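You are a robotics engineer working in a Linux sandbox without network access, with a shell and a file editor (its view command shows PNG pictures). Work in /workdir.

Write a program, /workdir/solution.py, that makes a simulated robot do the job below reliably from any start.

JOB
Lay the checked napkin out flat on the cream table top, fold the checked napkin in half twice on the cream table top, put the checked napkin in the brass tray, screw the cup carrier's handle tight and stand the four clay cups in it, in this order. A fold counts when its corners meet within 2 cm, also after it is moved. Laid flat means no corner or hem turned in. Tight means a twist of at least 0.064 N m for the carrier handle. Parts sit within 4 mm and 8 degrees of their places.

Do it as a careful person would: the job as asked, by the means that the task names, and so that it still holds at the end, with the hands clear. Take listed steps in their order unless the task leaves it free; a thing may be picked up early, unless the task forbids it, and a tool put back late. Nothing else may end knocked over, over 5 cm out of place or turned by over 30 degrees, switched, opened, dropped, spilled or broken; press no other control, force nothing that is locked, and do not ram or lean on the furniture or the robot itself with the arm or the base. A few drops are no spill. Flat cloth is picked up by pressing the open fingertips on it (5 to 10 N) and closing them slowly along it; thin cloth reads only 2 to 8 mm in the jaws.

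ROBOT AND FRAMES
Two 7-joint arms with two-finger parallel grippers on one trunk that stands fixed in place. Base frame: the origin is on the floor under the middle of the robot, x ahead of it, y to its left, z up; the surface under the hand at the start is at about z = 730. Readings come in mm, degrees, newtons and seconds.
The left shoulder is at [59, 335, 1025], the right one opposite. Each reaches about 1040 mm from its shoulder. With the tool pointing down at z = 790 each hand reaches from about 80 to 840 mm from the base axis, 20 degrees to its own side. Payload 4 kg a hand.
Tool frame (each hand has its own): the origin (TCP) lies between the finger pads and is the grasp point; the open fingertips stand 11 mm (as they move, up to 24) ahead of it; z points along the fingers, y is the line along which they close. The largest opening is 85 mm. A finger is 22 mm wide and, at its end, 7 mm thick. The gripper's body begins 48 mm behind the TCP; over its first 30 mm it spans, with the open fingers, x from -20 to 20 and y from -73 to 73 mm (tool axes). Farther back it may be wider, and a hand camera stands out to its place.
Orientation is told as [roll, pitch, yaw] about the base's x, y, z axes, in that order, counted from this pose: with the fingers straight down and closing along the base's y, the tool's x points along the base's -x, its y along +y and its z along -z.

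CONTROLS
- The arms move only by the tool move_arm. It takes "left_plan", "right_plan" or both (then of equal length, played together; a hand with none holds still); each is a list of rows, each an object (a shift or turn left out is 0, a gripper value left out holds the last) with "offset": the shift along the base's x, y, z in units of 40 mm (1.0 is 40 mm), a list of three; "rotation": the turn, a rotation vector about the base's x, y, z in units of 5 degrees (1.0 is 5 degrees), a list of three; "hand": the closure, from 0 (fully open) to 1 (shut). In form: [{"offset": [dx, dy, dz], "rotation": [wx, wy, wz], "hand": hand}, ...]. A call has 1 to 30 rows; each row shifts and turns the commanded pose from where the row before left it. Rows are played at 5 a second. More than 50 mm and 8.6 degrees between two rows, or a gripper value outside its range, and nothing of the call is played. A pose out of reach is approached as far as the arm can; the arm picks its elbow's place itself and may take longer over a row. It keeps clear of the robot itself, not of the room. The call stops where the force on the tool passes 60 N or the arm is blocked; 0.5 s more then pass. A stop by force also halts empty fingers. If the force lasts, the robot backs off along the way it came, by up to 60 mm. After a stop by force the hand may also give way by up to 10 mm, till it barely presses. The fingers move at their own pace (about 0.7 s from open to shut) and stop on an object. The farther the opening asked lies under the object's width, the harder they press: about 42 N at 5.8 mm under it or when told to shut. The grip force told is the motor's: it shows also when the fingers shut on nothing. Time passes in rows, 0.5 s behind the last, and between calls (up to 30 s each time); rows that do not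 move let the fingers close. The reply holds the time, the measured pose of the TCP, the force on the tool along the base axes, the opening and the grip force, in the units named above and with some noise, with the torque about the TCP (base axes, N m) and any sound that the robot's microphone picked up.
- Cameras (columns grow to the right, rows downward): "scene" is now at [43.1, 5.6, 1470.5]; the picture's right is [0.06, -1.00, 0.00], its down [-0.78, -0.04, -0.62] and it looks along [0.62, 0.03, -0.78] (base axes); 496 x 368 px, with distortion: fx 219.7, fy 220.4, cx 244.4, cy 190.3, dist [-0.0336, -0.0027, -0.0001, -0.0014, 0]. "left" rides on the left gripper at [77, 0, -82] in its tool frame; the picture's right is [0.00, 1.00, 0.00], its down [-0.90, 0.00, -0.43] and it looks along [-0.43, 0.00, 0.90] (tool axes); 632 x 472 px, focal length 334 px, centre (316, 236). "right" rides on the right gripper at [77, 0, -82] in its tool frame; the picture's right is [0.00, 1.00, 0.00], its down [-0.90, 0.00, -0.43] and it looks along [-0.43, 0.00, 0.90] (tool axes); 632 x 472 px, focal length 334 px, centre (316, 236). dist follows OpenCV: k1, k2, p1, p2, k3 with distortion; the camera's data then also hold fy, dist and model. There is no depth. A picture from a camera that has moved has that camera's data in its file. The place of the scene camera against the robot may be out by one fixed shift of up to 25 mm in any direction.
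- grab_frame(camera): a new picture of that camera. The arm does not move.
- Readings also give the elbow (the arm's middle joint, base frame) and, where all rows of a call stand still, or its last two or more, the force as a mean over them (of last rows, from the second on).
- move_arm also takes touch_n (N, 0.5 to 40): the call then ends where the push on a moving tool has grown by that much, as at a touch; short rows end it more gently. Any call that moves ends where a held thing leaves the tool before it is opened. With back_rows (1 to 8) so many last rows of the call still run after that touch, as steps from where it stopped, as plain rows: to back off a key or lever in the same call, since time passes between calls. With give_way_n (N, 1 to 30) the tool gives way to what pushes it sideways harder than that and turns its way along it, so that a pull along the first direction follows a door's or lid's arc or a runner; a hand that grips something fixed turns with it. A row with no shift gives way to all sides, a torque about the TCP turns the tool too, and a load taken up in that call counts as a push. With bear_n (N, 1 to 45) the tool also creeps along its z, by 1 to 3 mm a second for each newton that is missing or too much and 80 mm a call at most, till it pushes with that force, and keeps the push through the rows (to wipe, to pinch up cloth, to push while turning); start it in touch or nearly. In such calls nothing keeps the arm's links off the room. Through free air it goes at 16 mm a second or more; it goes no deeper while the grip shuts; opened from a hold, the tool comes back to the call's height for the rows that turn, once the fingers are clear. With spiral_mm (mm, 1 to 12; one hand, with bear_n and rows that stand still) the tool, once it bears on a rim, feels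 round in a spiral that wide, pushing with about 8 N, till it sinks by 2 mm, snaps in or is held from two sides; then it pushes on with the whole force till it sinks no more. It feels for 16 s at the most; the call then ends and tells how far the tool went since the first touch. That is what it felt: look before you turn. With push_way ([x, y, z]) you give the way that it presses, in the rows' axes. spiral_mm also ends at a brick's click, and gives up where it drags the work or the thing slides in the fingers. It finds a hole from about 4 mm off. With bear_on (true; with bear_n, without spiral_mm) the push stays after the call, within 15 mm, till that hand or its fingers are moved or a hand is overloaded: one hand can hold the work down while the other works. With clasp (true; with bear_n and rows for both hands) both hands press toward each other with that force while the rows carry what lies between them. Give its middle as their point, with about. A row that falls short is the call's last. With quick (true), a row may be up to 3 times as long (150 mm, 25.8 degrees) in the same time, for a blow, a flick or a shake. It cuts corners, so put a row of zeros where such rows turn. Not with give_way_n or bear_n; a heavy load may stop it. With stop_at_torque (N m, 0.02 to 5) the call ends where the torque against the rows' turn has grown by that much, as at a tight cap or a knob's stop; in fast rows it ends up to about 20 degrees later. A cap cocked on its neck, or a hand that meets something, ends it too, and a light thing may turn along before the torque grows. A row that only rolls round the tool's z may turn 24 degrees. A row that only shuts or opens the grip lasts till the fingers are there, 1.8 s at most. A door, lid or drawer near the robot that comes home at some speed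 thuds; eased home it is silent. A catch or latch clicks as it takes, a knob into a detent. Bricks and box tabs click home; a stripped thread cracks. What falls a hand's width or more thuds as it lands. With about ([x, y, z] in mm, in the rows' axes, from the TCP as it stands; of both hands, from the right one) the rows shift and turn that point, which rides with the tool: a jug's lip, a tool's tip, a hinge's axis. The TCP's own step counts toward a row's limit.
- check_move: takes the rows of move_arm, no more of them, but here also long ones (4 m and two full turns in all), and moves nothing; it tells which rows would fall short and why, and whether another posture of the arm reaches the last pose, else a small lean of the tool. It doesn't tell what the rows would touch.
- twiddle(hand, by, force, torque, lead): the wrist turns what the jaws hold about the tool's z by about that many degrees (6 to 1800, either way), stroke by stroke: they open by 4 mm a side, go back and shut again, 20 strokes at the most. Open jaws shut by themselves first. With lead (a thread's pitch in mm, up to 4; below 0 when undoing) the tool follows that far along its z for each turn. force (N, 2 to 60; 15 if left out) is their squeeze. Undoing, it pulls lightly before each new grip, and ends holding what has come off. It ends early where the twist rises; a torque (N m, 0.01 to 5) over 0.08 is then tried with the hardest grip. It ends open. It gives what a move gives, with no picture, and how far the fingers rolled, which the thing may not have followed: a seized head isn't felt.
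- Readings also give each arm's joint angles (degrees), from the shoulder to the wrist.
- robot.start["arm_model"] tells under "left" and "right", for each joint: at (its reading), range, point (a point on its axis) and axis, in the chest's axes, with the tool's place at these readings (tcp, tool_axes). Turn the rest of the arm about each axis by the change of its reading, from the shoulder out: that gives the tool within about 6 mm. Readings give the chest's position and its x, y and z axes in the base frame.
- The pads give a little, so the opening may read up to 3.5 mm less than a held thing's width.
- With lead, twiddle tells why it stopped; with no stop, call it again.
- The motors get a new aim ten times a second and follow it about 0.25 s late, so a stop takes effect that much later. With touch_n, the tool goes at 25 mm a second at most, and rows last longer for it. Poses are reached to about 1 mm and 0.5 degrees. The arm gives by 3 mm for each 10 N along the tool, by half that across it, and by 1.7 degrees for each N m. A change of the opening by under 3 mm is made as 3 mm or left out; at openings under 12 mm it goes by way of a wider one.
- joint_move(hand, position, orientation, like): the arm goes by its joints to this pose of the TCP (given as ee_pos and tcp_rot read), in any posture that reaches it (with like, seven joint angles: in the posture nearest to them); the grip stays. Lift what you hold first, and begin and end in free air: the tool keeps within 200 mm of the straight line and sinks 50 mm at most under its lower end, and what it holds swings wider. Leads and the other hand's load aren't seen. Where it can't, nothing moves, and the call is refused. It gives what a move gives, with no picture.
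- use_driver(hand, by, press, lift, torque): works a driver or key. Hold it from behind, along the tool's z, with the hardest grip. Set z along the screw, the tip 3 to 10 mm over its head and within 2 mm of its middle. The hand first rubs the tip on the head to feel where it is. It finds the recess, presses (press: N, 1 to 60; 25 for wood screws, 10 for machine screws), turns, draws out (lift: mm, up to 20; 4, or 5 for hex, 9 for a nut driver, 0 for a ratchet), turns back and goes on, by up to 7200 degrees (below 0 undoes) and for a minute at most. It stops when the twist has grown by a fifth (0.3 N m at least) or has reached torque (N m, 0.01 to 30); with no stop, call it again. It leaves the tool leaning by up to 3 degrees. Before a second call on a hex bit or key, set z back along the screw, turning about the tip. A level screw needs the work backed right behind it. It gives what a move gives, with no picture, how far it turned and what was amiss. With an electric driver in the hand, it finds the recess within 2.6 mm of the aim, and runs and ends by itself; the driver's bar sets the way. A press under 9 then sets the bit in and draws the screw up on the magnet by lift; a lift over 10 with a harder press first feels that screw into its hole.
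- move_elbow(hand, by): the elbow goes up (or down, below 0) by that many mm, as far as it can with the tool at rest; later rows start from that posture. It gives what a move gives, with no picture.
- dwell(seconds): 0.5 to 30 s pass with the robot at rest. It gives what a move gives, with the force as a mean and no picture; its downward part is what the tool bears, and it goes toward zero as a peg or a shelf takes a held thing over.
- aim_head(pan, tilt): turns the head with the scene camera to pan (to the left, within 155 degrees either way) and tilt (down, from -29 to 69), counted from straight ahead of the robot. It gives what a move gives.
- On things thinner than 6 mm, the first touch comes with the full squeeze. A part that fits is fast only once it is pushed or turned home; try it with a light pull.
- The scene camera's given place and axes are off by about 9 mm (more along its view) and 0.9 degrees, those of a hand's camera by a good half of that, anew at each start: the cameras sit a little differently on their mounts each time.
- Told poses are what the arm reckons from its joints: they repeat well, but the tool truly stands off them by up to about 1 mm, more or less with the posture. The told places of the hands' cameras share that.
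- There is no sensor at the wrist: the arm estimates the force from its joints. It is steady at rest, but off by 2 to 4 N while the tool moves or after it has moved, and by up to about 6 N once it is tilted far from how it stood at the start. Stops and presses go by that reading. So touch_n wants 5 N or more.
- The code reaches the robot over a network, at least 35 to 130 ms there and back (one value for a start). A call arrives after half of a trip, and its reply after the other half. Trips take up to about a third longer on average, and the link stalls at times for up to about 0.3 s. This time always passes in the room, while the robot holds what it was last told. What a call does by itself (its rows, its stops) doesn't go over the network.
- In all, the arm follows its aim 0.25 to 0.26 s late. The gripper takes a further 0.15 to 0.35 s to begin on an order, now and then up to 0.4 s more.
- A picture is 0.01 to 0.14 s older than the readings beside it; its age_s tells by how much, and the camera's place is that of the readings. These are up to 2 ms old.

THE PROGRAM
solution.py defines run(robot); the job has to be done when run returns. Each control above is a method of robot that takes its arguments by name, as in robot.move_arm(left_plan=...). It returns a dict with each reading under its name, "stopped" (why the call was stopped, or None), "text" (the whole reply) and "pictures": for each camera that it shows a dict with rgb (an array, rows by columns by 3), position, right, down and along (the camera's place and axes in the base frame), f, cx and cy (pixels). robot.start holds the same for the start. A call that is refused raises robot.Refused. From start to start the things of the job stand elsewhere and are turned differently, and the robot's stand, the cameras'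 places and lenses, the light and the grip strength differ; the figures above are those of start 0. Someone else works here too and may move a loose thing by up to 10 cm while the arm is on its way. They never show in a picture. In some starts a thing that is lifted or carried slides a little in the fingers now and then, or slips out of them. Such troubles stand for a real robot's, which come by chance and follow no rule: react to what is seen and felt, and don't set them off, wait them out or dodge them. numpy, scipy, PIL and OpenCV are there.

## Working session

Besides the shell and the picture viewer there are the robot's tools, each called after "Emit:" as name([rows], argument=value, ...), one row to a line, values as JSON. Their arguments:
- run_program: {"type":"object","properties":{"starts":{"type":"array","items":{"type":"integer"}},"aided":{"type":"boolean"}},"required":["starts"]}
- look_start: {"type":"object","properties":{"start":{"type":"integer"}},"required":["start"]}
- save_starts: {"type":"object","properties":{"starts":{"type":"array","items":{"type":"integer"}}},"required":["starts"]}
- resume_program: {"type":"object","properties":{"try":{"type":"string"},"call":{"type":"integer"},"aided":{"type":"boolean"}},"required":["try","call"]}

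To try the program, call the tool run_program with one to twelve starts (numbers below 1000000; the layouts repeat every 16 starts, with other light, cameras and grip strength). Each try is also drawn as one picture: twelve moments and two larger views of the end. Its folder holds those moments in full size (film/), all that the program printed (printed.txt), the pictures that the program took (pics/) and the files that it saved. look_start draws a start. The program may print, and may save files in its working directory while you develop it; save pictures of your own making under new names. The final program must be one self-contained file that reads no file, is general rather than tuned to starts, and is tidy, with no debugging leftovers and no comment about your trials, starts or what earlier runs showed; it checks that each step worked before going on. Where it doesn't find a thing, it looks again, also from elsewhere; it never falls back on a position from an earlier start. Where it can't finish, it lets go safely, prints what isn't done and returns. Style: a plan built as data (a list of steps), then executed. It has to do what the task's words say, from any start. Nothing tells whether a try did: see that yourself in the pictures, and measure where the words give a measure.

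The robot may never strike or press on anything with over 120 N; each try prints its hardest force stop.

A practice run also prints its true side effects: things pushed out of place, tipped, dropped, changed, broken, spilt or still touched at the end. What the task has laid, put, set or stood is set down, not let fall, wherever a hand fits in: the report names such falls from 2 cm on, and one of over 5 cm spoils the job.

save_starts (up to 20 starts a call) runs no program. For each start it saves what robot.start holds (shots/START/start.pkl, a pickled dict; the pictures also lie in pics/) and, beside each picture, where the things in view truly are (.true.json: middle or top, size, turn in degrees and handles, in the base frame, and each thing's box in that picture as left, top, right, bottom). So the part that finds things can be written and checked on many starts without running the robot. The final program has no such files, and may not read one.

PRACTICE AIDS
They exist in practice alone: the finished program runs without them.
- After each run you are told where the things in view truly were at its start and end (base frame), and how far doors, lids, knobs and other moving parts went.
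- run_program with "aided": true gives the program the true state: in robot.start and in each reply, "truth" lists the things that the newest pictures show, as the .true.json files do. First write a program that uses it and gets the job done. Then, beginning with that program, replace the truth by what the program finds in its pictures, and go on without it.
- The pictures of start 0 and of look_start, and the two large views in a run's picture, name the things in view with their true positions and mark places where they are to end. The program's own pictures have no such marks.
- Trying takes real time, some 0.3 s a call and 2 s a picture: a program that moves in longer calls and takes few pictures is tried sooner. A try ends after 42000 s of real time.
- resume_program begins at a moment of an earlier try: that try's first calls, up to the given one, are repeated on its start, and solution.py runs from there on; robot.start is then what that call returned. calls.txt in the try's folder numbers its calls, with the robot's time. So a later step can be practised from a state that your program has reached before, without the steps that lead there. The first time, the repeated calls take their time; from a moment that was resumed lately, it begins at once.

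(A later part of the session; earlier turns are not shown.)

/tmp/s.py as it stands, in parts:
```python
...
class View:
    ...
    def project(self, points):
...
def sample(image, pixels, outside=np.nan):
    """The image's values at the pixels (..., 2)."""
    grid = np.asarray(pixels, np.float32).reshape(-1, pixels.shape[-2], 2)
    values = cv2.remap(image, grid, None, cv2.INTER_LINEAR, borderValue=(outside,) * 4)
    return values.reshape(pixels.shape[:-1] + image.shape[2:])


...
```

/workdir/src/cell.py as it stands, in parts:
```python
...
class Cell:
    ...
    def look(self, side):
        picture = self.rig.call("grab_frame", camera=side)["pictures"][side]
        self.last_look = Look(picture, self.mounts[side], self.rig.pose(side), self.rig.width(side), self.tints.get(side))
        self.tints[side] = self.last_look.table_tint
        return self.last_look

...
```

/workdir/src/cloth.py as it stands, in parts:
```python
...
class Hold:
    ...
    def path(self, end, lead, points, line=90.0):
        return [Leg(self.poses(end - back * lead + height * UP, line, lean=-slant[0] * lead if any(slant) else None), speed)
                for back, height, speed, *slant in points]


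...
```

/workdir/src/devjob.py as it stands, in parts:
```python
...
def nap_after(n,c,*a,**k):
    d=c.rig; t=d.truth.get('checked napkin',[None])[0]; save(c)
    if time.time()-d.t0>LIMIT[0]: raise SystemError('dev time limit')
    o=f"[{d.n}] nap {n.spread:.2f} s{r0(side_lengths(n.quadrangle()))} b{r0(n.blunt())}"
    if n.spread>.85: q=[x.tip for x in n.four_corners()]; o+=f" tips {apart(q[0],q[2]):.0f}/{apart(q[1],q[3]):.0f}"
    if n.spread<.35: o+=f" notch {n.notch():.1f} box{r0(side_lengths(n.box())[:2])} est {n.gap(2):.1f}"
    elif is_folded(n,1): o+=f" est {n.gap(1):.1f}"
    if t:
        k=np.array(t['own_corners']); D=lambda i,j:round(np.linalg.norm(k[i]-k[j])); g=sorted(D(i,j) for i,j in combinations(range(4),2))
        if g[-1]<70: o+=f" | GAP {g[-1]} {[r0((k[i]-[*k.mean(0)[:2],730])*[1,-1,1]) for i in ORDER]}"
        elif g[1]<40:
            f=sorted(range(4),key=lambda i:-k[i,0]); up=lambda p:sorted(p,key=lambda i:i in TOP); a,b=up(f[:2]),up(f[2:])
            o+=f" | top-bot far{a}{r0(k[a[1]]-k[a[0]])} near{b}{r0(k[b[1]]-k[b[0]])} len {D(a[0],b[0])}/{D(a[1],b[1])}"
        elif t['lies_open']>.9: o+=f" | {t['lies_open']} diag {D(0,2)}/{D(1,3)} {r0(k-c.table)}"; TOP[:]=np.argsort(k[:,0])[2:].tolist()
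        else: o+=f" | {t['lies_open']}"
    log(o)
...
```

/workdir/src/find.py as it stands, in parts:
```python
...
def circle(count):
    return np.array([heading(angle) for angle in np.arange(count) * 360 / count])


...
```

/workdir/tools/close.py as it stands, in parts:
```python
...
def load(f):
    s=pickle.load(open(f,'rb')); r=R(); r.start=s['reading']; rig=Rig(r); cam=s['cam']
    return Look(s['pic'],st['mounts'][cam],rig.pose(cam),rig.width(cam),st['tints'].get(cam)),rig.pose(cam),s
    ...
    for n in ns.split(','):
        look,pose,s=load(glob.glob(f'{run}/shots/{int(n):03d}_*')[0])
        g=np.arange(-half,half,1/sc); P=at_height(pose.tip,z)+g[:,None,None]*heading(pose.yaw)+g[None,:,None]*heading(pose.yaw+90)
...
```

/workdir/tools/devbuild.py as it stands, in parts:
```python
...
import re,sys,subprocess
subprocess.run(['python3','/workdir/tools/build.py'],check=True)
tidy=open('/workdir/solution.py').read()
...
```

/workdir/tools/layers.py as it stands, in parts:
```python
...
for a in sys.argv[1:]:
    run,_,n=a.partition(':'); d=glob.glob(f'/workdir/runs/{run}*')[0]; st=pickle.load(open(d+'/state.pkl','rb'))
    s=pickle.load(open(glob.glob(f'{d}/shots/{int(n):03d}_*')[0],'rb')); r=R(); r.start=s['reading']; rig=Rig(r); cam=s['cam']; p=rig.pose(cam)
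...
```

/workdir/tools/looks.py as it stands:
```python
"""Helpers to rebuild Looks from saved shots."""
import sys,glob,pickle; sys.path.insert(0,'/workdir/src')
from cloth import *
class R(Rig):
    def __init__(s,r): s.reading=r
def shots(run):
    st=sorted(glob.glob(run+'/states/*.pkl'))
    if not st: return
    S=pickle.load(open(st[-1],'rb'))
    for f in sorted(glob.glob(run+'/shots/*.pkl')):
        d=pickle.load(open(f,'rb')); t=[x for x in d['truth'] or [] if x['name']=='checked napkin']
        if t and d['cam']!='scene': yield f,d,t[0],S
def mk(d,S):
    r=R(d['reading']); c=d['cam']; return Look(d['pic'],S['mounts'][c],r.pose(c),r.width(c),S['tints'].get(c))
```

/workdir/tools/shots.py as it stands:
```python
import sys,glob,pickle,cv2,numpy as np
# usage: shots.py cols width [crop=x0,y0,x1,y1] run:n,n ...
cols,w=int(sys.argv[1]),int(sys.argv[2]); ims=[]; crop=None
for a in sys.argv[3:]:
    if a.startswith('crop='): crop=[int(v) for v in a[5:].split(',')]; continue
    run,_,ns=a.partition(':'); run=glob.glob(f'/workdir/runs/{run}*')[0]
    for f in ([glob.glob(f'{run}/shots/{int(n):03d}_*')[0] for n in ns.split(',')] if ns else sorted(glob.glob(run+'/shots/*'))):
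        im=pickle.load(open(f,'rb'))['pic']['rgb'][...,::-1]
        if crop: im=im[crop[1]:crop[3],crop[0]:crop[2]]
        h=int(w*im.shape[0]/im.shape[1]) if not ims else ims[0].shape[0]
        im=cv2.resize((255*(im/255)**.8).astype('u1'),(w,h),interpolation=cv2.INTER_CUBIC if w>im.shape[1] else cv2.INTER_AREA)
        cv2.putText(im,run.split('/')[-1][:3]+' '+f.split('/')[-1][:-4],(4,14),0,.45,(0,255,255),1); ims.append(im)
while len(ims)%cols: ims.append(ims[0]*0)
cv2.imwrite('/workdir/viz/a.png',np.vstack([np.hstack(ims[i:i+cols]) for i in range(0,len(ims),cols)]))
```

```bash
cd /workdir
for s in 812 822 823; do echo == $s; cat runs/092_start$s/log.txt | cut -c1-190; done
```

```text
== 812
[8] t=22 rt=52 done survey
[8] t=22 rt=52 done loosen
[14] t=34 rt=85 done park_tray
[16] nap 0.17 s[131,157,84,207] b[21,0,0,11] notch 40.7 box[126,219] est 32.8 | 0.18
   pinch l[-3,27] y202 l0  r[-23,-149] y131 l0  50.2:2.5,7,6/2.5,6,6 52.4:1.7,42,0/1.7,42,-2
   laid 1 330 rt931
[29] nap 0.56 s[213,405,274,208] b[50,10,12,28] | 0.57
   pinch l[37,58] y35 l0  r[-198,-111] y173 l0  86.8:2.5,7,7/2.0,8,8 88.6:2.0,42,3/1.7,42,-1
   laid -1 298 rt1375
[42] nap 0.92 s[329,327,315,316] b[5,7,6,7] tips 444/447 | 0.93 diag 457/455 [[-291,41,2],[-296,-286,5],[32,-283,1],[13,48,1]]
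   stroke (10.5,[46,-131]) [6.3,4.3]
[50] nap 0.97 s[332,331,326,327] b[5,5,5,5] tips 460/457 | 0.98 diag 467/470 [[-304,41,2],[-300,-291,5],[34,-281,1],[19,54,1]]
   stroke None [2.4,0.2]
[50] t=118 rt=1460 done lay_flat
   aim l[-2.7,0.8] r[-2.8,-3.8] [-1.3,-1.3]
   pinch l[-149,37] y273 l0  r[-134,-278] y273 l0  30.8:2.5,16,9/2.5,11,9 32.6:2.0,42,-1/2.0,42,-1
   strip held m [-5,-6]
[63] nap 0.48 s[332,161,332,162] b[4,6,3,3] est 14.8 | top-bot far[0,3][-3,-5,0] near[1,2][-3,-5,0] len 335/335
[63] t=147 rt=1859 done fold_first
   aim l[-0.8,0.4] r[0.6,-3.9] [0.0,-0.3]
   pinch l[-124,-7] y270 l0  r[-123,-139] y90 l0  60.1:2.5,40,9/3.1,6,10 62.1:2.5,40,9/2.0,42,0
   [71] held w2.5/2.0  A[-151,25,3] B[-149,18,4] C[157,11,2] D[150,19,1]
   [74] laid w2.5/2.0 gap 40 A[143,31,4] B[146,19,2] C[168,0,5] D[150,23,7]
[79] nap 0.26 s[177,181,168,164] b[1,14,3,1] notch 24.3 box[182,179] est 33.7 | GAP 40 [[-9,13,4],[-5,1,2],[16,-18,5],[-1,5,7]]
Could not fold the napkin in half again: its corners do not meet.
[82] nap 0.26 s[175,180,167,163] b[2,14,5,3] notch 24.0 box[179,179] est 32.4 | GAP 40 [[-9,13,4],[-5,1,2],[16,-18,5],[-1,5,7]]
[84] t=190 rt=2201 done park_tray
[86] nap 0.26 s[172,180,167,163] b[2,14,4,4] notch 24.4 box[178,179] est 32.0 | GAP 40 [[-9,13,4],[-5,1,2],[16,-18,5],[-1,5,7]]
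   pinch l[54,-175] y298 l24  8.4:2.5,7,5/84.8,0,-2 10.2:1.7,42,1/84.8,0,-2
   pinch r[54,-175] y165 l0  24.6:1.7,42,-1/2.5,6,6 27.4:1.7,41,-1/1.7,42,2
   laid 1 252 rt2818
[106] nap 0.40 s[144,299,142,339] b[7,7,6,15] | top-bot far[1,3][9,281,-13] near[0,2][-1,-258,16] len 254/286
   pinch l[-68,56] y123 l0  r[-77,-251] y225 l0  58.5:2.8,5,7/2.8,5,6 66.3:2.0,42,0/1.7,41,-1
   laid -1 296 rt3273
[118] nap 0.45 s[165,317,144,333] b[5,9,2,1] | top-bot far[1,2][-23,-12,-6] near[0,3][33,9,2] len 304/320
   pinch l[-159,27] y233 l0  r[-134,-262] y149 l0  92.6:3.6,8,10/2.8,6,9 95.0:2.5,42,2/1.7,42,-1
   laid 1 285 rt3773
[131] nap 0.44 s[161,325,139,335] b[3,11,5,4] | top-bot far[1,3][0,320,11] near[0,2][13,-326,-1] len 314/334
   pinch l[-79,50] y122 l0  r[-103,-258] y219 l0  23.7:2.8,10,8/1.7,42,7 25.7:2.5,42,2/1.7,42,8
   laid -1 296 rt4265
[143] nap 0.48 s[185,307,141,355] b[15,1,1,8] | 0.49
   pinch l[-165,41] y228 l12  r[-97,-239] y148 l0  52.5:2.8,15,6/2.0,6,7 54.5:2.5,42,2/1.7,42,0
   laid 1 283 rt4599
[156] nap 0.53 s[197,317,334,378] b[11,5,1,200] | 0.54
   pinch l[-68,52] y122 l0  r[-186,-156] y164 l0  81.4:2.8,9,8/2.0,6,9 83.4:2.0,42,3/1.7,42,0
   laid -1 296 rt5140
[169] nap 0.61 s[348,318,6,443] b[37,10,6,11] | 0.62
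   pinch l[-15,-158] y341 l10  r[-278,-273] y210 l0  15.8:2.8,5,8/2.0,10,8 17.9:1.7,42,1/2.0,42,0
   laid 1 298 rt5514
[182] nap 0.86 s[321,291,328,300] b[6,5,3,6] tips 437/440 | 0.88
Could not lay the napkin out flat: the napkin does not lie flat.
[185] nap 0.86 s[321,291,328,300] b[6,5,3,5] tips 438/441 | 0.88
   pinch r[44,-241] y141 l12  49.7:85.1,0,0/1.7,42,3
[195] nap 0.35 s[45,446,434,126] b[11,7,114,15] notch 0.0 box[362,170] est 109.3 | 0.36
[195] t=462 rt=5746 done loosen
[197] t=465 rt=5757 done park_tray
Could not lay the napkin out flat: the napkin cannot be found.
[210] nap 0.35 s[32,457,436,125] b[11,8,114,16] notch 0.0 box[362,170] est 109.8 | 0.36
   pinch r[190,-114] y160 l28  88.8:85.1,0,0/1.7,42,6
[221] nap 0.29 s[532,194,472,167] b[44,568,374,12] notch 0.0 box[371,157] est 107.7 | 0.3
[221] t=507 rt=6032 done loosen
[223] t=510 rt=6038 done park_tray
Could not lay the napkin out flat: the napkin cannot be found.
[240] nap 0.29 s[556,342,131,160] b[42,167,12,12] notch 0.0 box[371,157] est 107.8 | 0.3
   pinch r[190,-119] y163 l27  36.6:85.1,0,2/2.0,42,5
[251] nap 0.27 s[204,676,349,175] b[30,228,111,2] notch 0.0 box[335,160] est 91.1 | 0.28
[251] t=554 rt=6280 done loosen
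[253] t=557 rt=6288 done park_tray
Could not lay the napkin out flat: the napkin cannot be found.
Not done: lay the napkin out flat; fold the napkin in half; fold the napkin in half again; draw the tray up; put the napkin in the tray; slide the tray back to its place; make room round the
elbow room 158
== 822
[8] t=22 rt=52 done survey
[8] t=22 rt=52 done loosen
[14] t=34 rt=88 done park_tray
[16] nap 0.16 s[85,223,101,220] b[14,5,19,5] notch 13.8 box[101,233] est 15.8 | 0.17
   pinch l[45,76] y204 l0  r[-49,-103] y113 l0  50.0:2.8,5,10/2.3,4,9 51.9:2.3,31,1/2.1,31,3
   laid 1 331 rt608
[29] nap 0.39 s[89,412,228,252] b[11,3,29,1] | 0.41
   pinch l[35,59] y46 l0  r[-117,-45] y159 l0  84.9:2.3,7,8/1.6,31,8 86.6:2.1,31,0/1.6,31,8
   laid -1 296 rt1032
[42] nap 0.94 s[325,329,320,320] b[2,6,5,5] tips 448/461 | 0.95 diag 471/458 [[-300,45,7],[-295,-288,2],[38,-283,1],[18,46,1]]
   stroke (5.4,[-87,93]) [4.9]
[50] nap 0.94 s[325,333,320,320] b[2,6,3,5] tips 451/463 | 0.95 diag 474/461 [[-300,45,7],[-296,-288,2],[38,-287,1],[19,49,1]]
   stroke (4.5,[-87,93]) [2.1,3.0]
[58] nap 0.95 s[327,332,321,322] b[2,6,3,3] tips 452/465 | 0.96 diag 475/461 [[-302,46,8],[-297,-287,2],[37,-286,1],[19,49,1]]
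   stroke (4.4,[-87,93]) [2.8]
[66] nap 0.95 s[328,333,321,322] b[1,5,3,4] tips 453/465 | 0.96 diag 475/463 [[-302,46,7],[-297,-287,2],[38,-285,1],[19,51,1]]
   stroke (7.8,[46,-132]) [2.0,1.7]
[74] nap 0.97 s[330,334,328,326] b[0,4,4,1] tips 461/466 | 0.98 diag 475/471 [[-306,46,7],[-298,-289,2],[39,-281,1],[23,56,1]]
   stroke (5.0,[47,-132]) [1.4,1.0]
[82] nap 0.98 s[329,333,331,328] b[1,2,3,2] tips 465/465 | 0.99 diag 475/474 [[-307,45,6],[-297,-290,2],[40,-279,1],[26,57,1]]
[82] t=167 rt=1423 done lay_flat
   aim l[-1.9,2.8] r[-1.3,-2.7] [0.3,-0.4]
   pinch l[-142,42] y272 l0  r[-131,-276] y272 l0  79.5:2.1,10,10/2.3,13,7 81.4:2.1,30,-1/2.1,31,3
   strip held m [-2,-4]
[95] nap 0.48 s[334,162,333,158] b[3,3,1,1] est 13.9 | top-bot far[0,3][-3,-1,1] near[1,2][-2,-3,0] len 338/337
[95] t=194 rt=1809 done fold_first
   aim l[1.2,2.9] r[0.9,-2.8] [1.2,0.8]
   pinch l[-122,-8] y269 l0  r[-125,-141] y89 l0  6.7:2.8,9,9/2.8,11,8 8.4:2.3,31,0/2.3,31,1
   [103] held w2.3/2.3  A[-150,21,1] B[-152,16,1] C[157,20,3] D[151,23,5]
   [106] laid w2.1/2.3 gap 20 A[144,25,1] B[147,19,2] C[160,13,2] D[152,20,3]
[111] nap 0.25 s[172,168,169,166] b[0,7,1,8] notch 11.4 box[174,171] est 20.7 | GAP 20 [[-7,6,1],[-3,0,2],[9,-6,2],[2,1,4]]
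Could not fold the napkin in half again: its corners do not meet.
[114] nap 0.25 s[170,168,167,165] b[2,8,1,8] notch 13.2 box[173,169] est 20.1 | GAP 20 [[-7,6,1],[-3,0,2],[9,-6,2],[2,1,4]]
[116] t=238 rt=2181 done park_tray
[122] nap 0.25 s[167,169,166,166] b[3,7,1,8] notch 12.8 box[172,171] est 20.2 | GAP 20 [[-7,6,1],[-3,0,2],[9,-6,2],[2,1,4]]
   pinch l[75,-174] y298 l14  58.9:2.8,4,6/84.9,0,1 60.7:1.6,30,2/84.9,0,1
   pinch r[75,-174] y165 l0  69.5:1.6,30,1/1.2,31,5
   laid 1 270 rt2681
[141] nap 0.40 s[336,349,55,234] b[17,39,1,25] | 0.41
   pinch l[-209,-109] y184 l0  r[7,-252] y299 l0  2.6:2.3,5,7/3.2,7,8 4.4:2.1,30,1/2.1,30,3
   laid -1 260 rt3067
[154] nap 0.90 s[319,332,325,297] b[14,6,12,1] tips 424/449 | 0.91 diag 459/405 [[9,-314,1],[-284,-237,12],[-292,32,6],[29,20,1]]
   pinch l[16,4] y233 l0  r[-4,-297] y128 l0  34.1:1.6,30,7/3.2,4,7 35.9:1.6,32,7/2.1,32,2
   laid 1 296 rt3400
[166] nap 0.93 s[320,324,324,325] b[22,2,4,3] tips 435/453 | 0.94 diag 467/418 [[52,-274,8],[-248,-236,23],[-275,59,2],[54,53,3]]
   pinch l[-260,43] y138 l0  r[38,40] y225 l6  63.6:2.3,5,9/2.1,4,7 65.8:2.1,31,1/1.2,30,1
  stopped: stopped in row 15 (right hand): the held thing left the tool; the commanded pose is now the measured one
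  SLIP at [[449.0, 89.0, 1066.0], [452.0, -200.0, 1065.0]] 173
Taking the napkin again: the arm was stopped: stopped in row 15 (right hand): the held thing left the tool; the commanded pose is now the measured one.
[178] nap 0.27 s[294,269,129,159] b[18,58,7,20] notch 26.6 box[284,172] est 82.4 | 0.28
   pinch l[2,-18] y3 l0  r[-260,20] y150 l0  1.0:2.8,31,11/2.1,31,7
   laid -1 330 rt4289
[190] nap 0.35 s[108,263,210,409] b[16,17,56,12] notch 0.0 box[169,410] est 133.0 | 0.36
   pinch l[-139,-147] y178 l0  r[-215,-307] y108 l0  28.2:1.6,31,8/2.1,31,9
   laid 1 280 rt4620
[202] nap 0.84 s[274,306,325,329] b[23,6,11,5] | 0.84
   pinch l[-253,11] y145 l0  r[38,34] y221 l4  59.7:2.1,31,7/2.3,3,7 61.6:2.1,31,7/0.0,20,1
Taking the napkin again: the jaws have not caught the napkin.
[211] nap 0.82 s[275,302,325,316] b[21,10,4,1] | 0.83
Could not lay the napkin out flat: the napkin does not lie flat.
[214] nap 0.82 s[277,302,324,316] b[20,12,4,1] | 0.83
   pinch r[27,-238] y109 l0  84.4:84.9,0,1/2.3,7,5 85.5:84.9,0,0/1.6,31,4
[225] nap 0.27 s[320,131,407,71] b[7,8,66,4] notch 27.8 box[418,135] est 130.9 | 0.28
[225] t=498 rt=5155 done loosen
[227] t=501 rt=5163 done park_tray
Could not lay the napkin out flat: the napkin cannot be found.
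[240] nap 0.27 s[319,129,407,72] b[8,7,65,4] notch 27.3 box[417,134] est 130.1 | 0.28
   pinch r[195,-126] y162 l21  24.9:85.1,0,1/1.6,31,5
[250] nap 0.25 s[221,180,281,148] b[0,21,23,13] notch 0.0 box[353,151] est 95.7 | 0.26
[250] t=538 rt=5402 done loosen
[252] t=540 rt=5410 done park_tray
Could not lay the napkin out flat: the napkin cannot be found.
[265] nap 0.24 s[213,190,284,147] b[1,19,25,12] notch 0.0 box[353,151] est 95.8 | 0.26
   pinch r[213,-116] y175 l22  68.0:85.1,0,1/2.1,4,4 69.7:85.1,0,1/1.6,31,5
[277] nap 0.22 s[352,227,142,134] b[4,63,12,19] notch 22.4 box[304,152] est 80.7 | 0.23
[277] t=585 rt=5823 done loosen
[279] t=588 rt=5832 done park_tray
Could not lay the napkin out flat: the napkin cannot be found.
Not done: lay the napkin out flat; fold the napkin in half; fold the napkin in half again; draw the tray up; put the napkin in the tray; slide the tray back to its place; make room round the
elbow room 188
== 823
[6] t=20 rt=50 done survey
[6] t=20 rt=50 done loosen
[12] t=32 rt=89 done park_tray
[14] nap 0.19 s[115,212,113,237] b[32,16,28,4] notch 3.0 box[122,245] est 28.1 | 0.2
   pinch l[9,111] y227 l12  r[32,-99] y136 l0  48.8:3.6,13,9/2.9,4,7 51.3:2.1,39,1/2.1,39,1
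   laid 1 215 rt595
[27] nap 0.27 s[148,262,182,154] b[8,3,10,3] notch 10.9 box[200,273] est 84.3 | 0.29
   pinch l[-139,-34] y148 l0  r[-4,-228] y247 l0  81.9:1.6,39,4/3.1,6,8 83.8:1.6,39,4/2.3,38,1
   laid -1 261 rt1147
[40] nap 0.69 s[262,276,332,269] b[25,35,13,15] | 0.7
   pinch l[-268,1] y292 l0  r[9,-46] y212 l0  15.9:2.3,4,7/2.1,39,10 18.5:1.6,39,1/2.1,39,10
   laid 1 278 rt1614
[53] nap 0.92 s[321,316,323,328] b[6,1,16,8] tips 435/457 | 0.94 diag 469/425 [[52,-271,10],[40,20,1],[-271,69,4],[-274,-266,3]]
   pinch l[-257,52] y128 l0  r[-259,-251] y226 l2  47.4:2.3,6,8/1.6,14,6 49.5:1.6,40,2/1.6,39,1
   laid -1 295 rt1926
[65] nap 0.90 s[302,331,325,315] b[2,4,21,3] tips 428/456 | 0.91 diag 472/413 [[30,-292,8],[14,8,1],[-296,49,5],[-299,-261,1]]
   pinch l[17,6] y217 l0  r[17,-276] y131 l0  75.7:1.6,1,7/2.3,5,7 78.0:0.0,30,2/2.1,39,2
Taking the napkin again: the jaws have not caught the napkin.
[74] nap 0.90 s[296,326,326,324] b[3,1,23,5] tips 425/467 | 0.91 diag 472/411 [[34,-291,11],[13,8,1],[-293,49,5],[-291,-269,1]]
   pinch l[-13,21] y247 l0  r[18,-272] y134 l0  97.0:2.3,7,7/2.1,14,10 99.3:2.1,38,2/2.1,38,2
   laid 1 296 rt2301
[87] nap 0.89 s[310,314,307,333] b[3,0,16,5] tips 423/452 | 0.9
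   pinch l[-212,80] y122 l0  r[-249,-225] y216 l0  27.4:2.3,6,8/1.6,39,5 29.7:1.6,39,1/1.6,39,6
   laid -1 294 rt2592
[99] nap 0.92 s[319,332,321,317] b[4,3,23,2] tips 426/461 | 0.93 diag 471/420 [[29,-293,9],[6,12,1],[-296,48,4],[-294,-282,2]]
Could not lay the napkin out flat: the napkin does not lie flat.
[103] nap 0.92 s[318,332,321,317] b[3,3,22,3] tips 427/461 | 0.93 diag 471/420 [[29,-293,9],[6,12,1],[-296,48,4],[-294,-282,2]]
   pinch r[9,-271] y134 l0  61.9:84.8,0,-0/1.6,39,3
[113] nap 0.27 s[378,136,297,117] b[27,52,2,4] notch 0.0 box[371,137] est 97.5 | 0.28
[113] t=279 rt=2853 done loosen
[115] t=282 rt=2860 done park_tray
Could not lay the napkin out flat: the napkin cannot be found.
[128] nap 0.27 s[378,134,300,118] b[28,51,3,5] notch 0.0 box[371,136] est 97.1 | 0.28
   pinch r[259,-118] y162 l26  11.6:85.3,0,0/2.9,12,6 13.4:85.3,0,0/2.3,38,2
[140] nap 0.27 s[311,112,288,151] b[27,15,6,11] notch 12.2 box[356,141] est 97.2 | 0.29
[140] t=328 rt=3218 done loosen
[142] t=332 rt=3228 done park_tray
Could not lay the napkin out flat: the napkin cannot be found.
[155] nap 0.27 s[315,116,285,151] b[28,18,5,10] notch 11.9 box[356,141] est 97.2 | 0.29
   pinch r[262,-103] y179 l22  61.6:85.3,0,-0/2.9,9,7 63.5:85.3,0,-0/2.1,39,4
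[167] nap 0.25 s[327,93,313,129] b[21,8,1,14] notch 1.8 box[384,118] est 95.5 | 0.26
[167] t=379 rt=3679 done loosen
[169] t=382 rt=3689 done park_tray
Could not lay the napkin out flat: the napkin cannot be found.
Not done: lay the napkin out flat; fold the napkin in half; fold the napkin in half again; draw the tray up; put the napkin in the tray; slide the tray back to its place; make room round the
elbow room 197
```

```bash
cd /workdir; for s in 813 814 815 816 817 818 819 820 821; do echo == $s; grep -E "GAP|scoop|laid w|Could not|Taking|SLIP|SHORT|stopped|top-bot|done (lay_flat|put_in|stand)|elbow" runs/092_start$s/log.txt | cut -c1-170; done
```

```text
== 813
[64] t=142 rt=1266 done lay_flat
[77] nap 0.49 s[336,160,334,166] b[4,2,2,1] est 14.7 | top-bot far[1,0][1,-2,1] near[2,3][3,-2,4] len 338/336
   [88] laid w2.0/2.4 gap 14 A[135,30,1] B[147,26,3] C[146,30,5] D[148,31,5]
[93] nap 0.25 s[167,168,168,162] b[2,3,0,2] notch 4.3 box[171,169] est 15.4 | GAP 14 [[-9,1,1],[3,-3,3],[2,1,5],[4,2,6]]
[101] nap 0.25 s[166,168,169,163] b[0,2,1,3] notch 4.0 box[171,169] est 15.2 | GAP 14 [[-9,1,1],[3,-3,3],[2,1,5],[4,2,6]]
   scoop 42.8:3.2,8,5/2.8,7,5 44.7:2.4,38,1/2.4,37,-1
   [109] scooped w2.4/2.4 gap 13 A[132,34,1] B[144,29,3] C[141,34,5] D[141,36,6]
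   [111] laid w2.4/2.4 gap 12 A[140,33,5] B[150,29,10] C[140,36,8] D[141,36,9]
[116] nap 0.25 s[172,167,166,164] b[1,7,0,1] notch 9.5 box[173,168] est 18.2 | GAP 13 [[-4,0,5],[8,-5,9],[-2,2,8],[-2,3,9]]
[116] t=263 rt=2334 done put_in_tray
[202] t=509 rt=3136 done stand_cups
elbow room 110
== 814
[48] t=111 rt=1048 done lay_flat
[61] nap 0.48 s[334,161,329,164] b[6,2,1,0] est 13.1 | top-bot far[1,0][0,-4,5] near[2,3][2,-3,2] len 337/335
   [72] laid w1.9/2.6 gap 12 A[144,21,1] B[148,22,2] C[151,21,4] D[151,25,10]
[77] nap 0.25 s[167,165,169,166] b[1,1,1,3] notch 3.4 box[170,168] est 14.2 | GAP 12 [[-5,-1,1],[-1,0,2],[3,-1,4],[2,3,10]]
[85] nap 0.25 s[167,165,168,166] b[1,1,0,2] notch 3.4 box[170,168] est 14.0 | GAP 12 [[-5,-1,1],[-1,0,2],[3,-1,4],[2,3,10]]
   scoop 11.1:2.9,21,6/3.2,16,6
   [92] scooped w2.9/3.2 gap 11 A[144,18,1] B[148,18,2] C[152,16,4] D[150,20,10]
   [94] laid w2.9/2.9 gap 10 A[152,16,5] B[152,18,7] C[152,16,9] D[149,20,14]
[99] nap 0.25 s[166,165,166,166] b[3,1,1,4] notch 4.8 box[168,169] est 14.0 | GAP 10 [[0,-1,5],[0,0,7],[1,-1,9],[-2,2,14]]
[99] t=230 rt=2259 done put_in_tray
[190] t=503 rt=3130 done stand_cups
elbow room 150
== 815
Taking the napkin again: the jaws have not caught the napkin.
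[59] t=135 rt=1414 done lay_flat
[72] nap 0.49 s[333,163,332,163] b[4,2,2,1] est 14.8 | top-bot far[1,0][3,-3,1] near[2,3][2,-1,5] len 334/335
   [84] laid w2.5/2.5 gap 15 A[142,27,1] B[151,24,4] C[150,21,10] D[152,26,12]
[89] nap 0.25 s[168,167,168,166] b[1,2,2,3] notch 4.0 box[170,169] est 14.9 | GAP 15 [[-7,3,1],[2,0,4],[1,-3,10],[3,1,12]]
[97] nap 0.25 s[168,168,168,166] b[1,2,2,3] notch 4.0 box[170,170] est 15.3 | GAP 15 [[-7,3,1],[2,0,4],[1,-3,10],[3,1,12]]
   scoop 36.5:3.6,5,3/2.5,26,8 38.3:2.5,26,-1/2.5,25,8
   [105] scooped w2.5/2.5 gap 15 A[139,29,1] B[148,27,4] C[147,24,11] D[148,29,13]
   [107] laid w2.5/2.5 gap 11 A[149,26,5] B[154,25,9] C[147,25,15] D[150,27,16]
[112] nap 0.25 s[165,168,167,165] b[1,2,1,4] notch 4.2 box[168,169] est 14.2 | GAP 11 [[-1,0,5],[5,-1,9],[-3,-1,15],[0,1,16]]
[112] t=257 rt=2523 done put_in_tray
Could not stand the four cups in the carrier: it does not stand where it was seen.
Could not stand the four cups in the carrier: the cup does not go into its hole.
[228] t=552 rt=3528 done stand_cups
elbow room 137
== 816
[67] t=147 rt=1415 done lay_flat
[80] nap 0.47 s[334,160,333,155] b[2,2,0,0] est 11.7 | top-bot far[1,0][4,-2,6] near[2,3][5,-5,10] len 337/336
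   [91] laid w2.3/2.3 gap 21 A[141,22,2] B[153,7,5] C[150,17,4] D[148,27,11]
[96] nap 0.25 s[167,170,171,162] b[0,3,10,8] notch 4.9 box[171,172] est 17.5 | GAP 21 [[-7,4,2],[5,-11,6],[3,-2,4],[0,9,12]]
[104] nap 0.25 s[168,170,170,162] b[0,2,11,7] notch 4.4 box[171,172] est 17.1 | GAP 21 [[-7,4,2],[5,-11,6],[3,-2,4],[0,9,12]]
   scoop 45.7:2.8,15,5/5.3,34,3
   [111] scooped w2.8/5.3 gap 21 A[137,21,2] B[149,6,6] C[147,15,4] D[145,25,13]
   [113] laid w2.8/3.7 gap 20 A[138,22,6] B[148,6,9] C[147,15,8] D[147,25,14]
[118] nap 0.25 s[164,171,170,163] b[1,1,9,6] notch 3.3 box[169,173] est 16.0 | GAP 20 [[-7,5,6],[3,-11,10],[2,-2,8],[1,8,14]]
[118] t=264 rt=2460 done put_in_tray
[216] t=540 rt=3390 done stand_cups
elbow room 92
== 817
[64] t=141 rt=1346 done lay_flat
[77] nap 0.48 s[335,157,332,168] b[5,1,1,2] est 13.0 | top-bot far[1,0][-1,-1,6] near[2,3][2,-3,4] len 337/334
   [88] laid w2.4/2.4 gap 15 A[142,27,1] B[151,23,2] C[152,21,7] D[150,24,13]
[93] nap 0.25 s[168,167,168,166] b[1,3,0,1] notch 5.2 box[170,169] est 15.3 | GAP 15 [[-7,3,1],[2,0,2],[3,-3,7],[1,0,13]]
[101] nap 0.25 s[168,168,168,166] b[1,4,0,2] notch 6.6 box[170,170] est 16.2 | GAP 15 [[-7,3,1],[2,0,2],[3,-3,7],[1,0,13]]
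   scoop 41.1:2.4,26,5/2.9,27,4
   [108] scooped w2.4/2.9 gap 13 A[136,34,1] B[145,32,2] C[144,31,8] D[141,34,13]
   [110] laid w2.4/2.9 gap 10 A[141,31,5] B[144,33,7] C[143,31,11] D[140,33,15]
[115] nap 0.24 s[162,164,167,165] b[0,0,1,1] notch 2.6 box[168,168] est 12.4 | GAP 11 [[-1,0,5],[2,0,7],[0,-2,11],[-2,2,16]]
[115] t=261 rt=2384 done put_in_tray
[213] t=536 rt=3373 done stand_cups
elbow room 97
== 818
Taking the napkin again: the napkin has slipped out of a hand.
[107] t=252 rt=2675 done lay_flat
[120] nap 0.46 s[332,155,330,157] b[2,4,1,3] est 10.2 | top-bot far[1,0][-9,3,0] near[2,3][1,4,6] len 337/327
   [131] laid w2.9/2.4 gap 11 A[144,21,1] B[149,25,3] C[152,25,8] D[141,25,8]
[136] nap 0.24 s[169,163,170,156] b[2,2,4,3] notch 3.8 box[172,165] est 13.6 | GAP 11 [[-2,-3,1],[2,1,3],[6,1,8],[-6,1,8]]
[144] nap 0.24 s[169,164,168,156] b[2,2,4,2] notch 2.9 box[172,165] est 13.5 | GAP 11 [[-2,-3,1],[2,1,3],[6,1,8],[-6,1,8]]
   scoop 50.1:2.9,28,6/6.1,25,5
   [151] scooped w2.9/6.1 gap 12 A[144,20,2] B[150,24,3] C[153,24,8] D[141,24,8]
   [153] laid w2.9/6.1 gap 13 A[152,18,5] B[153,23,7] C[153,24,14] D[142,23,12]
[158] nap 0.24 s[163,167,169,156] b[1,1,6,2] notch 3.0 box[170,166] est 12.8 | GAP 13 [[2,-4,5],[2,1,7],[2,2,14],[-8,1,12]]
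[158] t=369 rt=3758 done put_in_tray
[249] t=634 rt=4734 done stand_cups
elbow room 154
== 819
[102] t=201 rt=1867 done lay_flat
[114] nap 0.49 s[334,164,331,164] b[4,2,0,0] est 13.3 | top-bot far[1,0][-1,-4,7] near[2,3][1,-2,4] len 337/335
   [125] laid w2.4/2.4 gap 12 A[143,27,1] B[146,26,4] C[149,21,1] D[151,26,10]
[130] nap 0.25 s[166,165,170,170] b[1,1,1,2] notch 2.1 box[170,170] est 14.8 | GAP 13 [[-4,2,1],[-2,1,4],[2,-4,1],[4,1,11]]
[138] nap 0.25 s[167,165,170,170] b[1,0,1,2] notch 1.9 box[170,171] est 15.1 | GAP 13 [[-4,2,1],[-2,1,4],[2,-4,1],[4,1,11]]
   scoop 98.4:1.9,44,6/2.4,20,7
   [145] scooped w1.9/2.4 gap 17 A[143,25,1] B[146,24,4] C[150,18,2] D[141,31,9]
   [147] laid w1.9/2.4 gap 16 A[150,23,5] B[151,22,8] C[151,18,8] D[141,30,13]
[152] nap 0.25 s[166,168,167,166] b[0,6,2,1] notch 8.7 box[168,172] est 17.1 | GAP 17 [[2,0,5],[2,-2,8],[2,-6,8],[-8,8,13]]
[152] t=318 rt=2749 done put_in_tray
[238] t=571 rt=3695 done stand_cups
elbow room 101
== 820
[75] t=166 rt=1614 done lay_flat
[88] nap 0.48 s[332,161,330,165] b[3,3,1,1] est 12.8 | top-bot far[2,1][0,-1,0] near[3,0][-2,-3,4] len 334/336
   [99] laid w2.3/2.3 gap 19 A[145,27,1] B[147,22,2] C[156,15,11] D[151,22,7]
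[104] nap 0.25 s[172,167,167,166] b[1,7,1,1] notch 11.2 box[173,169] est 19.1 | GAP 19 [[-5,6,1],[-2,1,2],[6,-6,11],[2,0,7]]
[112] nap 0.25 s[171,167,167,166] b[1,7,1,0] notch 9.9 box[173,169] est 18.7 | GAP 19 [[-5,6,1],[-2,1,2],[6,-6,11],[2,0,7]]
   scoop 61.9:2.9,26,8/3.6,27,7
   [119] scooped w2.9/3.6 gap 19 A[141,29,1] B[144,24,2] C[152,18,12] D[145,25,7]
   [121] laid w2.3/2.9 gap 17 A[145,33,5] B[142,31,8] C[149,22,18] D[143,28,11]
[126] nap 0.25 s[171,167,166,164] b[0,7,2,2] notch 9.6 box[171,168] est 17.3 | GAP 18 [[0,4,5],[-2,2,8],[4,-6,18],[-2,0,11]]
[126] t=281 rt=2542 done put_in_tray
[217] t=541 rt=3454 done stand_cups
elbow room 131
== 821
[78] t=156 rt=1220 done lay_flat
[91] nap 0.48 s[340,158,330,164] b[5,2,2,1] est 14.9 | top-bot far[1,0][6,-1,2] near[2,3][8,-1,4] len 338/336
   [102] laid w2.3/2.3 gap 16 A[142,18,0] B[154,14,2] C[152,20,5] D[151,29,8]
[107] nap 0.25 s[168,174,169,162] b[1,2,8,5] notch 3.7 box[171,175] est 18.3 | GAP 17 [[-8,-2,0],[4,-6,2],[2,0,5],[1,9,9]]
[115] nap 0.25 s[168,174,168,162] b[1,1,8,4] notch 3.5 box[171,176] est 18.2 | GAP 17 [[-8,-2,0],[4,-6,2],[2,0,5],[1,9,9]]
   scoop 51.1:4.0,30,6/5.3,30,6
   [122] scooped w4.0/5.3 gap 17 A[136,21,0] B[148,17,2] C[147,23,5] D[145,32,9]
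   [124] laid w2.3/4.3 gap 16 A[135,21,4] B[145,17,6] C[142,22,9] D[143,30,14]
[129] nap 0.25 s[163,170,168,165] b[2,0,4,8] notch 1.9 box[168,174] est 15.4 | GAP 16 [[-6,-2,4],[4,-6,6],[1,0,9],[2,8,13]]
[129] t=270 rt=2322 done put_in_tray
[221] t=547 rt=3315 done stand_cups
elbow room 120
```

```bash
cd /workdir
python3 tools/shots.py 3 620 crop=120,20,520,330 092_start823:40,53,65,74,87,99
```

```text
(no output)
```

View /workdir/viz/a.png

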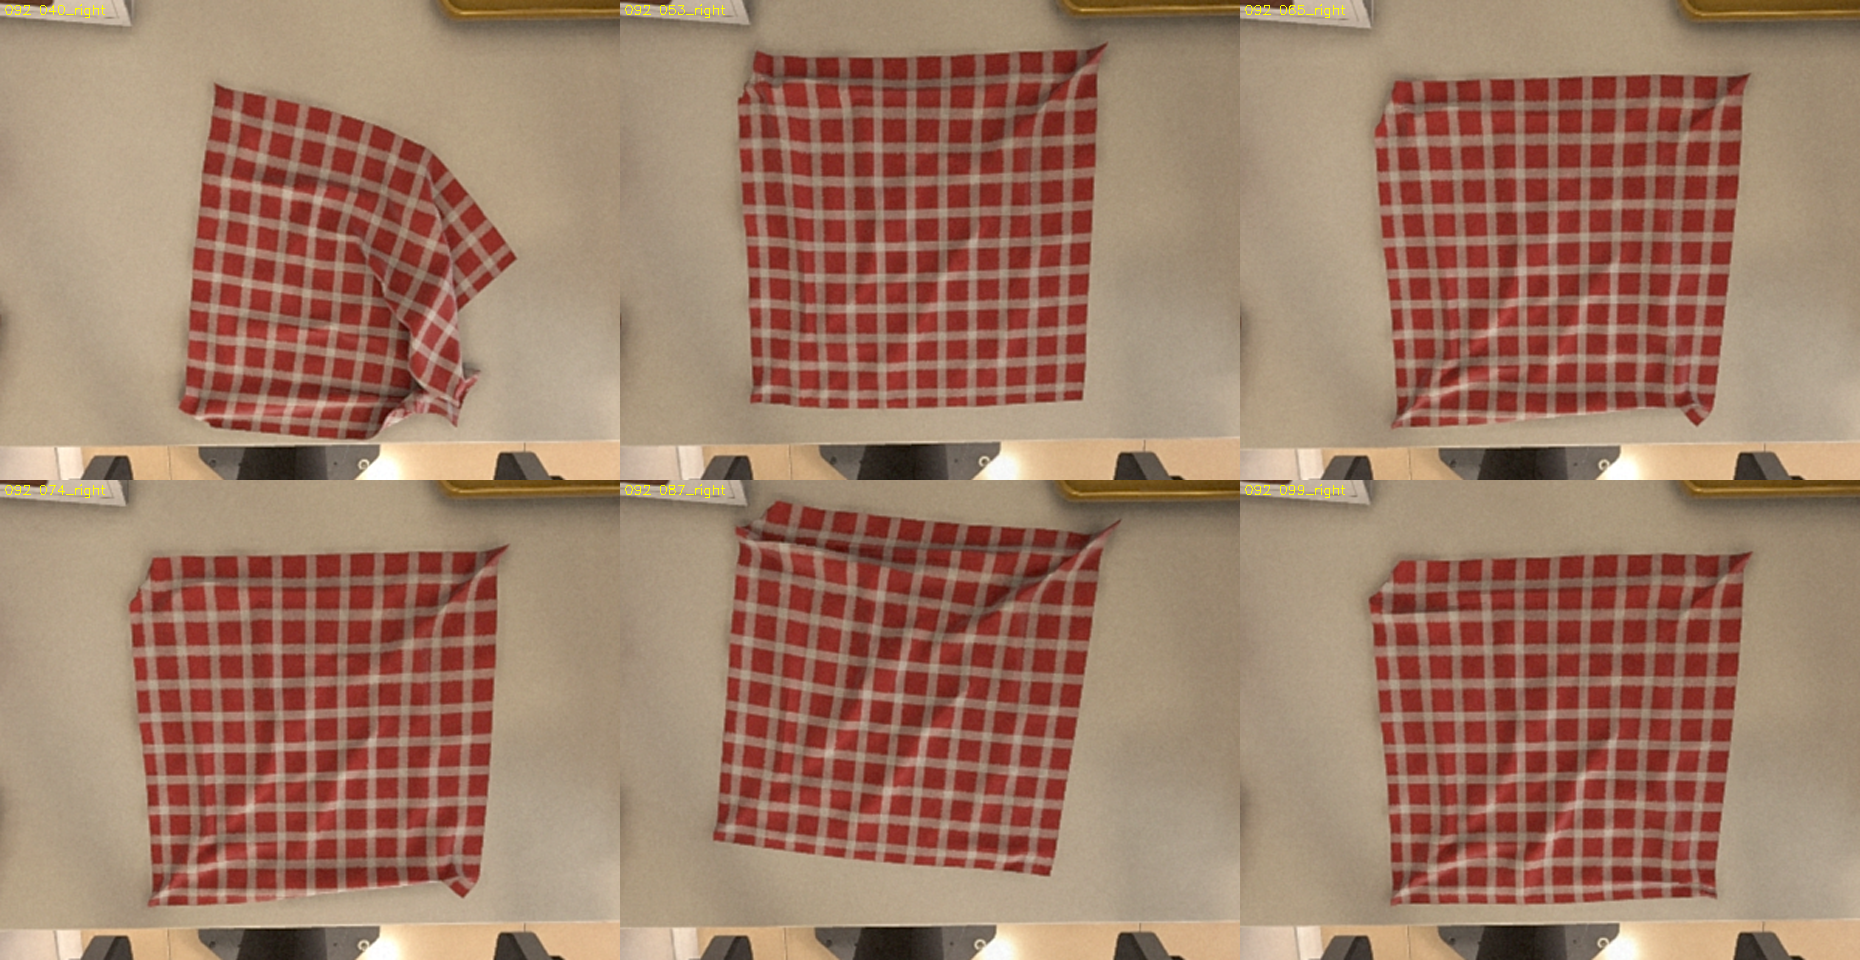

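```bash
cd /workdir; ls runs/092_start823/shots | tr '\n' ' '; cat > /tmp/z.py <<'E'
import sys; sys.path.insert(0,'/workdir/tools')
from looks import *
ims=[]
for a in sys.argv[2:]:
    run,ci,ns=a.split(':'); run=glob.glob(f'/workdir/runs/{run}*')[0]; S=pickle.load(open(run+'/state.pkl','rb'))
    for n in ns.split(','):
        d=pickle.load(open(glob.glob(f'{run}/shots/{int(n):03d}_*')[0],'rb')); look=mk(d,S)
        k=np.array([t for t in d['truth'] if t['name']=='checked napkin'][0]['own_corners']); c=k[int(ci)]
        g=np.mgrid[55:-55:-.3,55:-55:-.3].transpose(1,2,0); P=np.dstack([g+c[:2],np.full(g.shape[:2],733.)])
        im=np.ascontiguousarray((255*(np.nan_to_num(sample(look.rgb,look.project(P),0))/255)**.7)[...,::-1].astype('u1'))
        cv2.circle(im,(183,183),3,(255,255,0),-1); cv2.putText(im,f'{run[-3:]} {n} z{c[2]-730:.0f}',(4,16),0,.55,(0,255,255),1); ims.append(im)
cols=int(sys.argv[1])
while len(ims)%cols: ims.append(ims[0]*0)
cv2.imwrite('/workdir/viz/a.png',np.vstack([np.hstack(ims[i:i+cols]) for i in range(0,len(ims),cols)]))
E
ls runs/092_start822/shots | tr '\n' ' '; python3 /tmp/z.py 5 092_start823:1:40,53,65,74,87,99 092_start822:1:141,154,166,202,211
```

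```text
004_right.pkl 006_left.pkl 008_right.pkl 010_right.pkl 014_right.pkl 016_right.pkl 027_right.pkl 029_right.pkl 040_right.pkl 042_right.pkl 053_right.pkl 055_right.pkl 065_right.pkl 067_right.pkl 074_right.pkl 076_right.pkl 087_right.pkl 089_right.pkl 099_right.pkl 103_right.pkl 106_right.pkl 113_right.pkl 115_right.pkl 117_right.pkl 119_right.pkl 121_right.pkl 123_right.pkl 125_right.pkl 128_right.pkl 131_right.pkl 140_right.pkl 142_right.pkl 144_right.pkl 146_right.pkl 148_right.pkl 150_right.pkl 152_right.pkl 155_right.pkl 158_right.pkl 167_right.pkl 169_right.pkl 171_right.pkl 173_right.pkl 175_right.pkl 177_right.pkl 179_right.pkl 004_right.pkl 006_left.pkl 008_left.pkl 010_right.pkl 012_right.pkl 016_right.pkl 018_right.pkl 029_right.pkl 031_right.pkl 042_right.pkl 044_right.pkl 050_right.pkl 052_right.pkl 058_right.pkl 060_right.pkl 066_right.pkl 068_right.pkl 074_right.pkl 076_right.pkl 082_right.pkl 084_right.pkl 085_left.pkl 092_right.pkl 095_right.pkl 097_right.pkl 098_left.pkl 103_right.pkl 106_right.pkl 111_right.pkl 114_right.pkl 116_right.pkl 118_right.pkl 120_right.pkl 122_right.pkl 125_left.pkl 141_right.pkl 143_right.pkl 154_right.pkl 156_right.pkl 166_right.pkl 168_right.pkl 178_right.pkl 180_right.pkl 190_right.pkl 192_right.pkl 202_right.pkl 204_right.pkl 211_right.pkl 214_right.pkl 217_right.pkl 225_right.pkl 227_right.pkl 229_right.pkl 231_right.pkl 233_right.pkl 235_right.pkl 237_right.pkl 240_right.pkl 243_right.pkl 250_right.pkl 252_right.pkl 254_right.pkl 256_right.pkl 258_right.pkl 260_right.pkl 262_right.pkl 265_right.pkl 268_right.pkl 277_right.pkl 279_right.pkl 281_right.pkl 283_right.pkl 285_right.pkl 287_right.pkl 289_right.pkl 
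```

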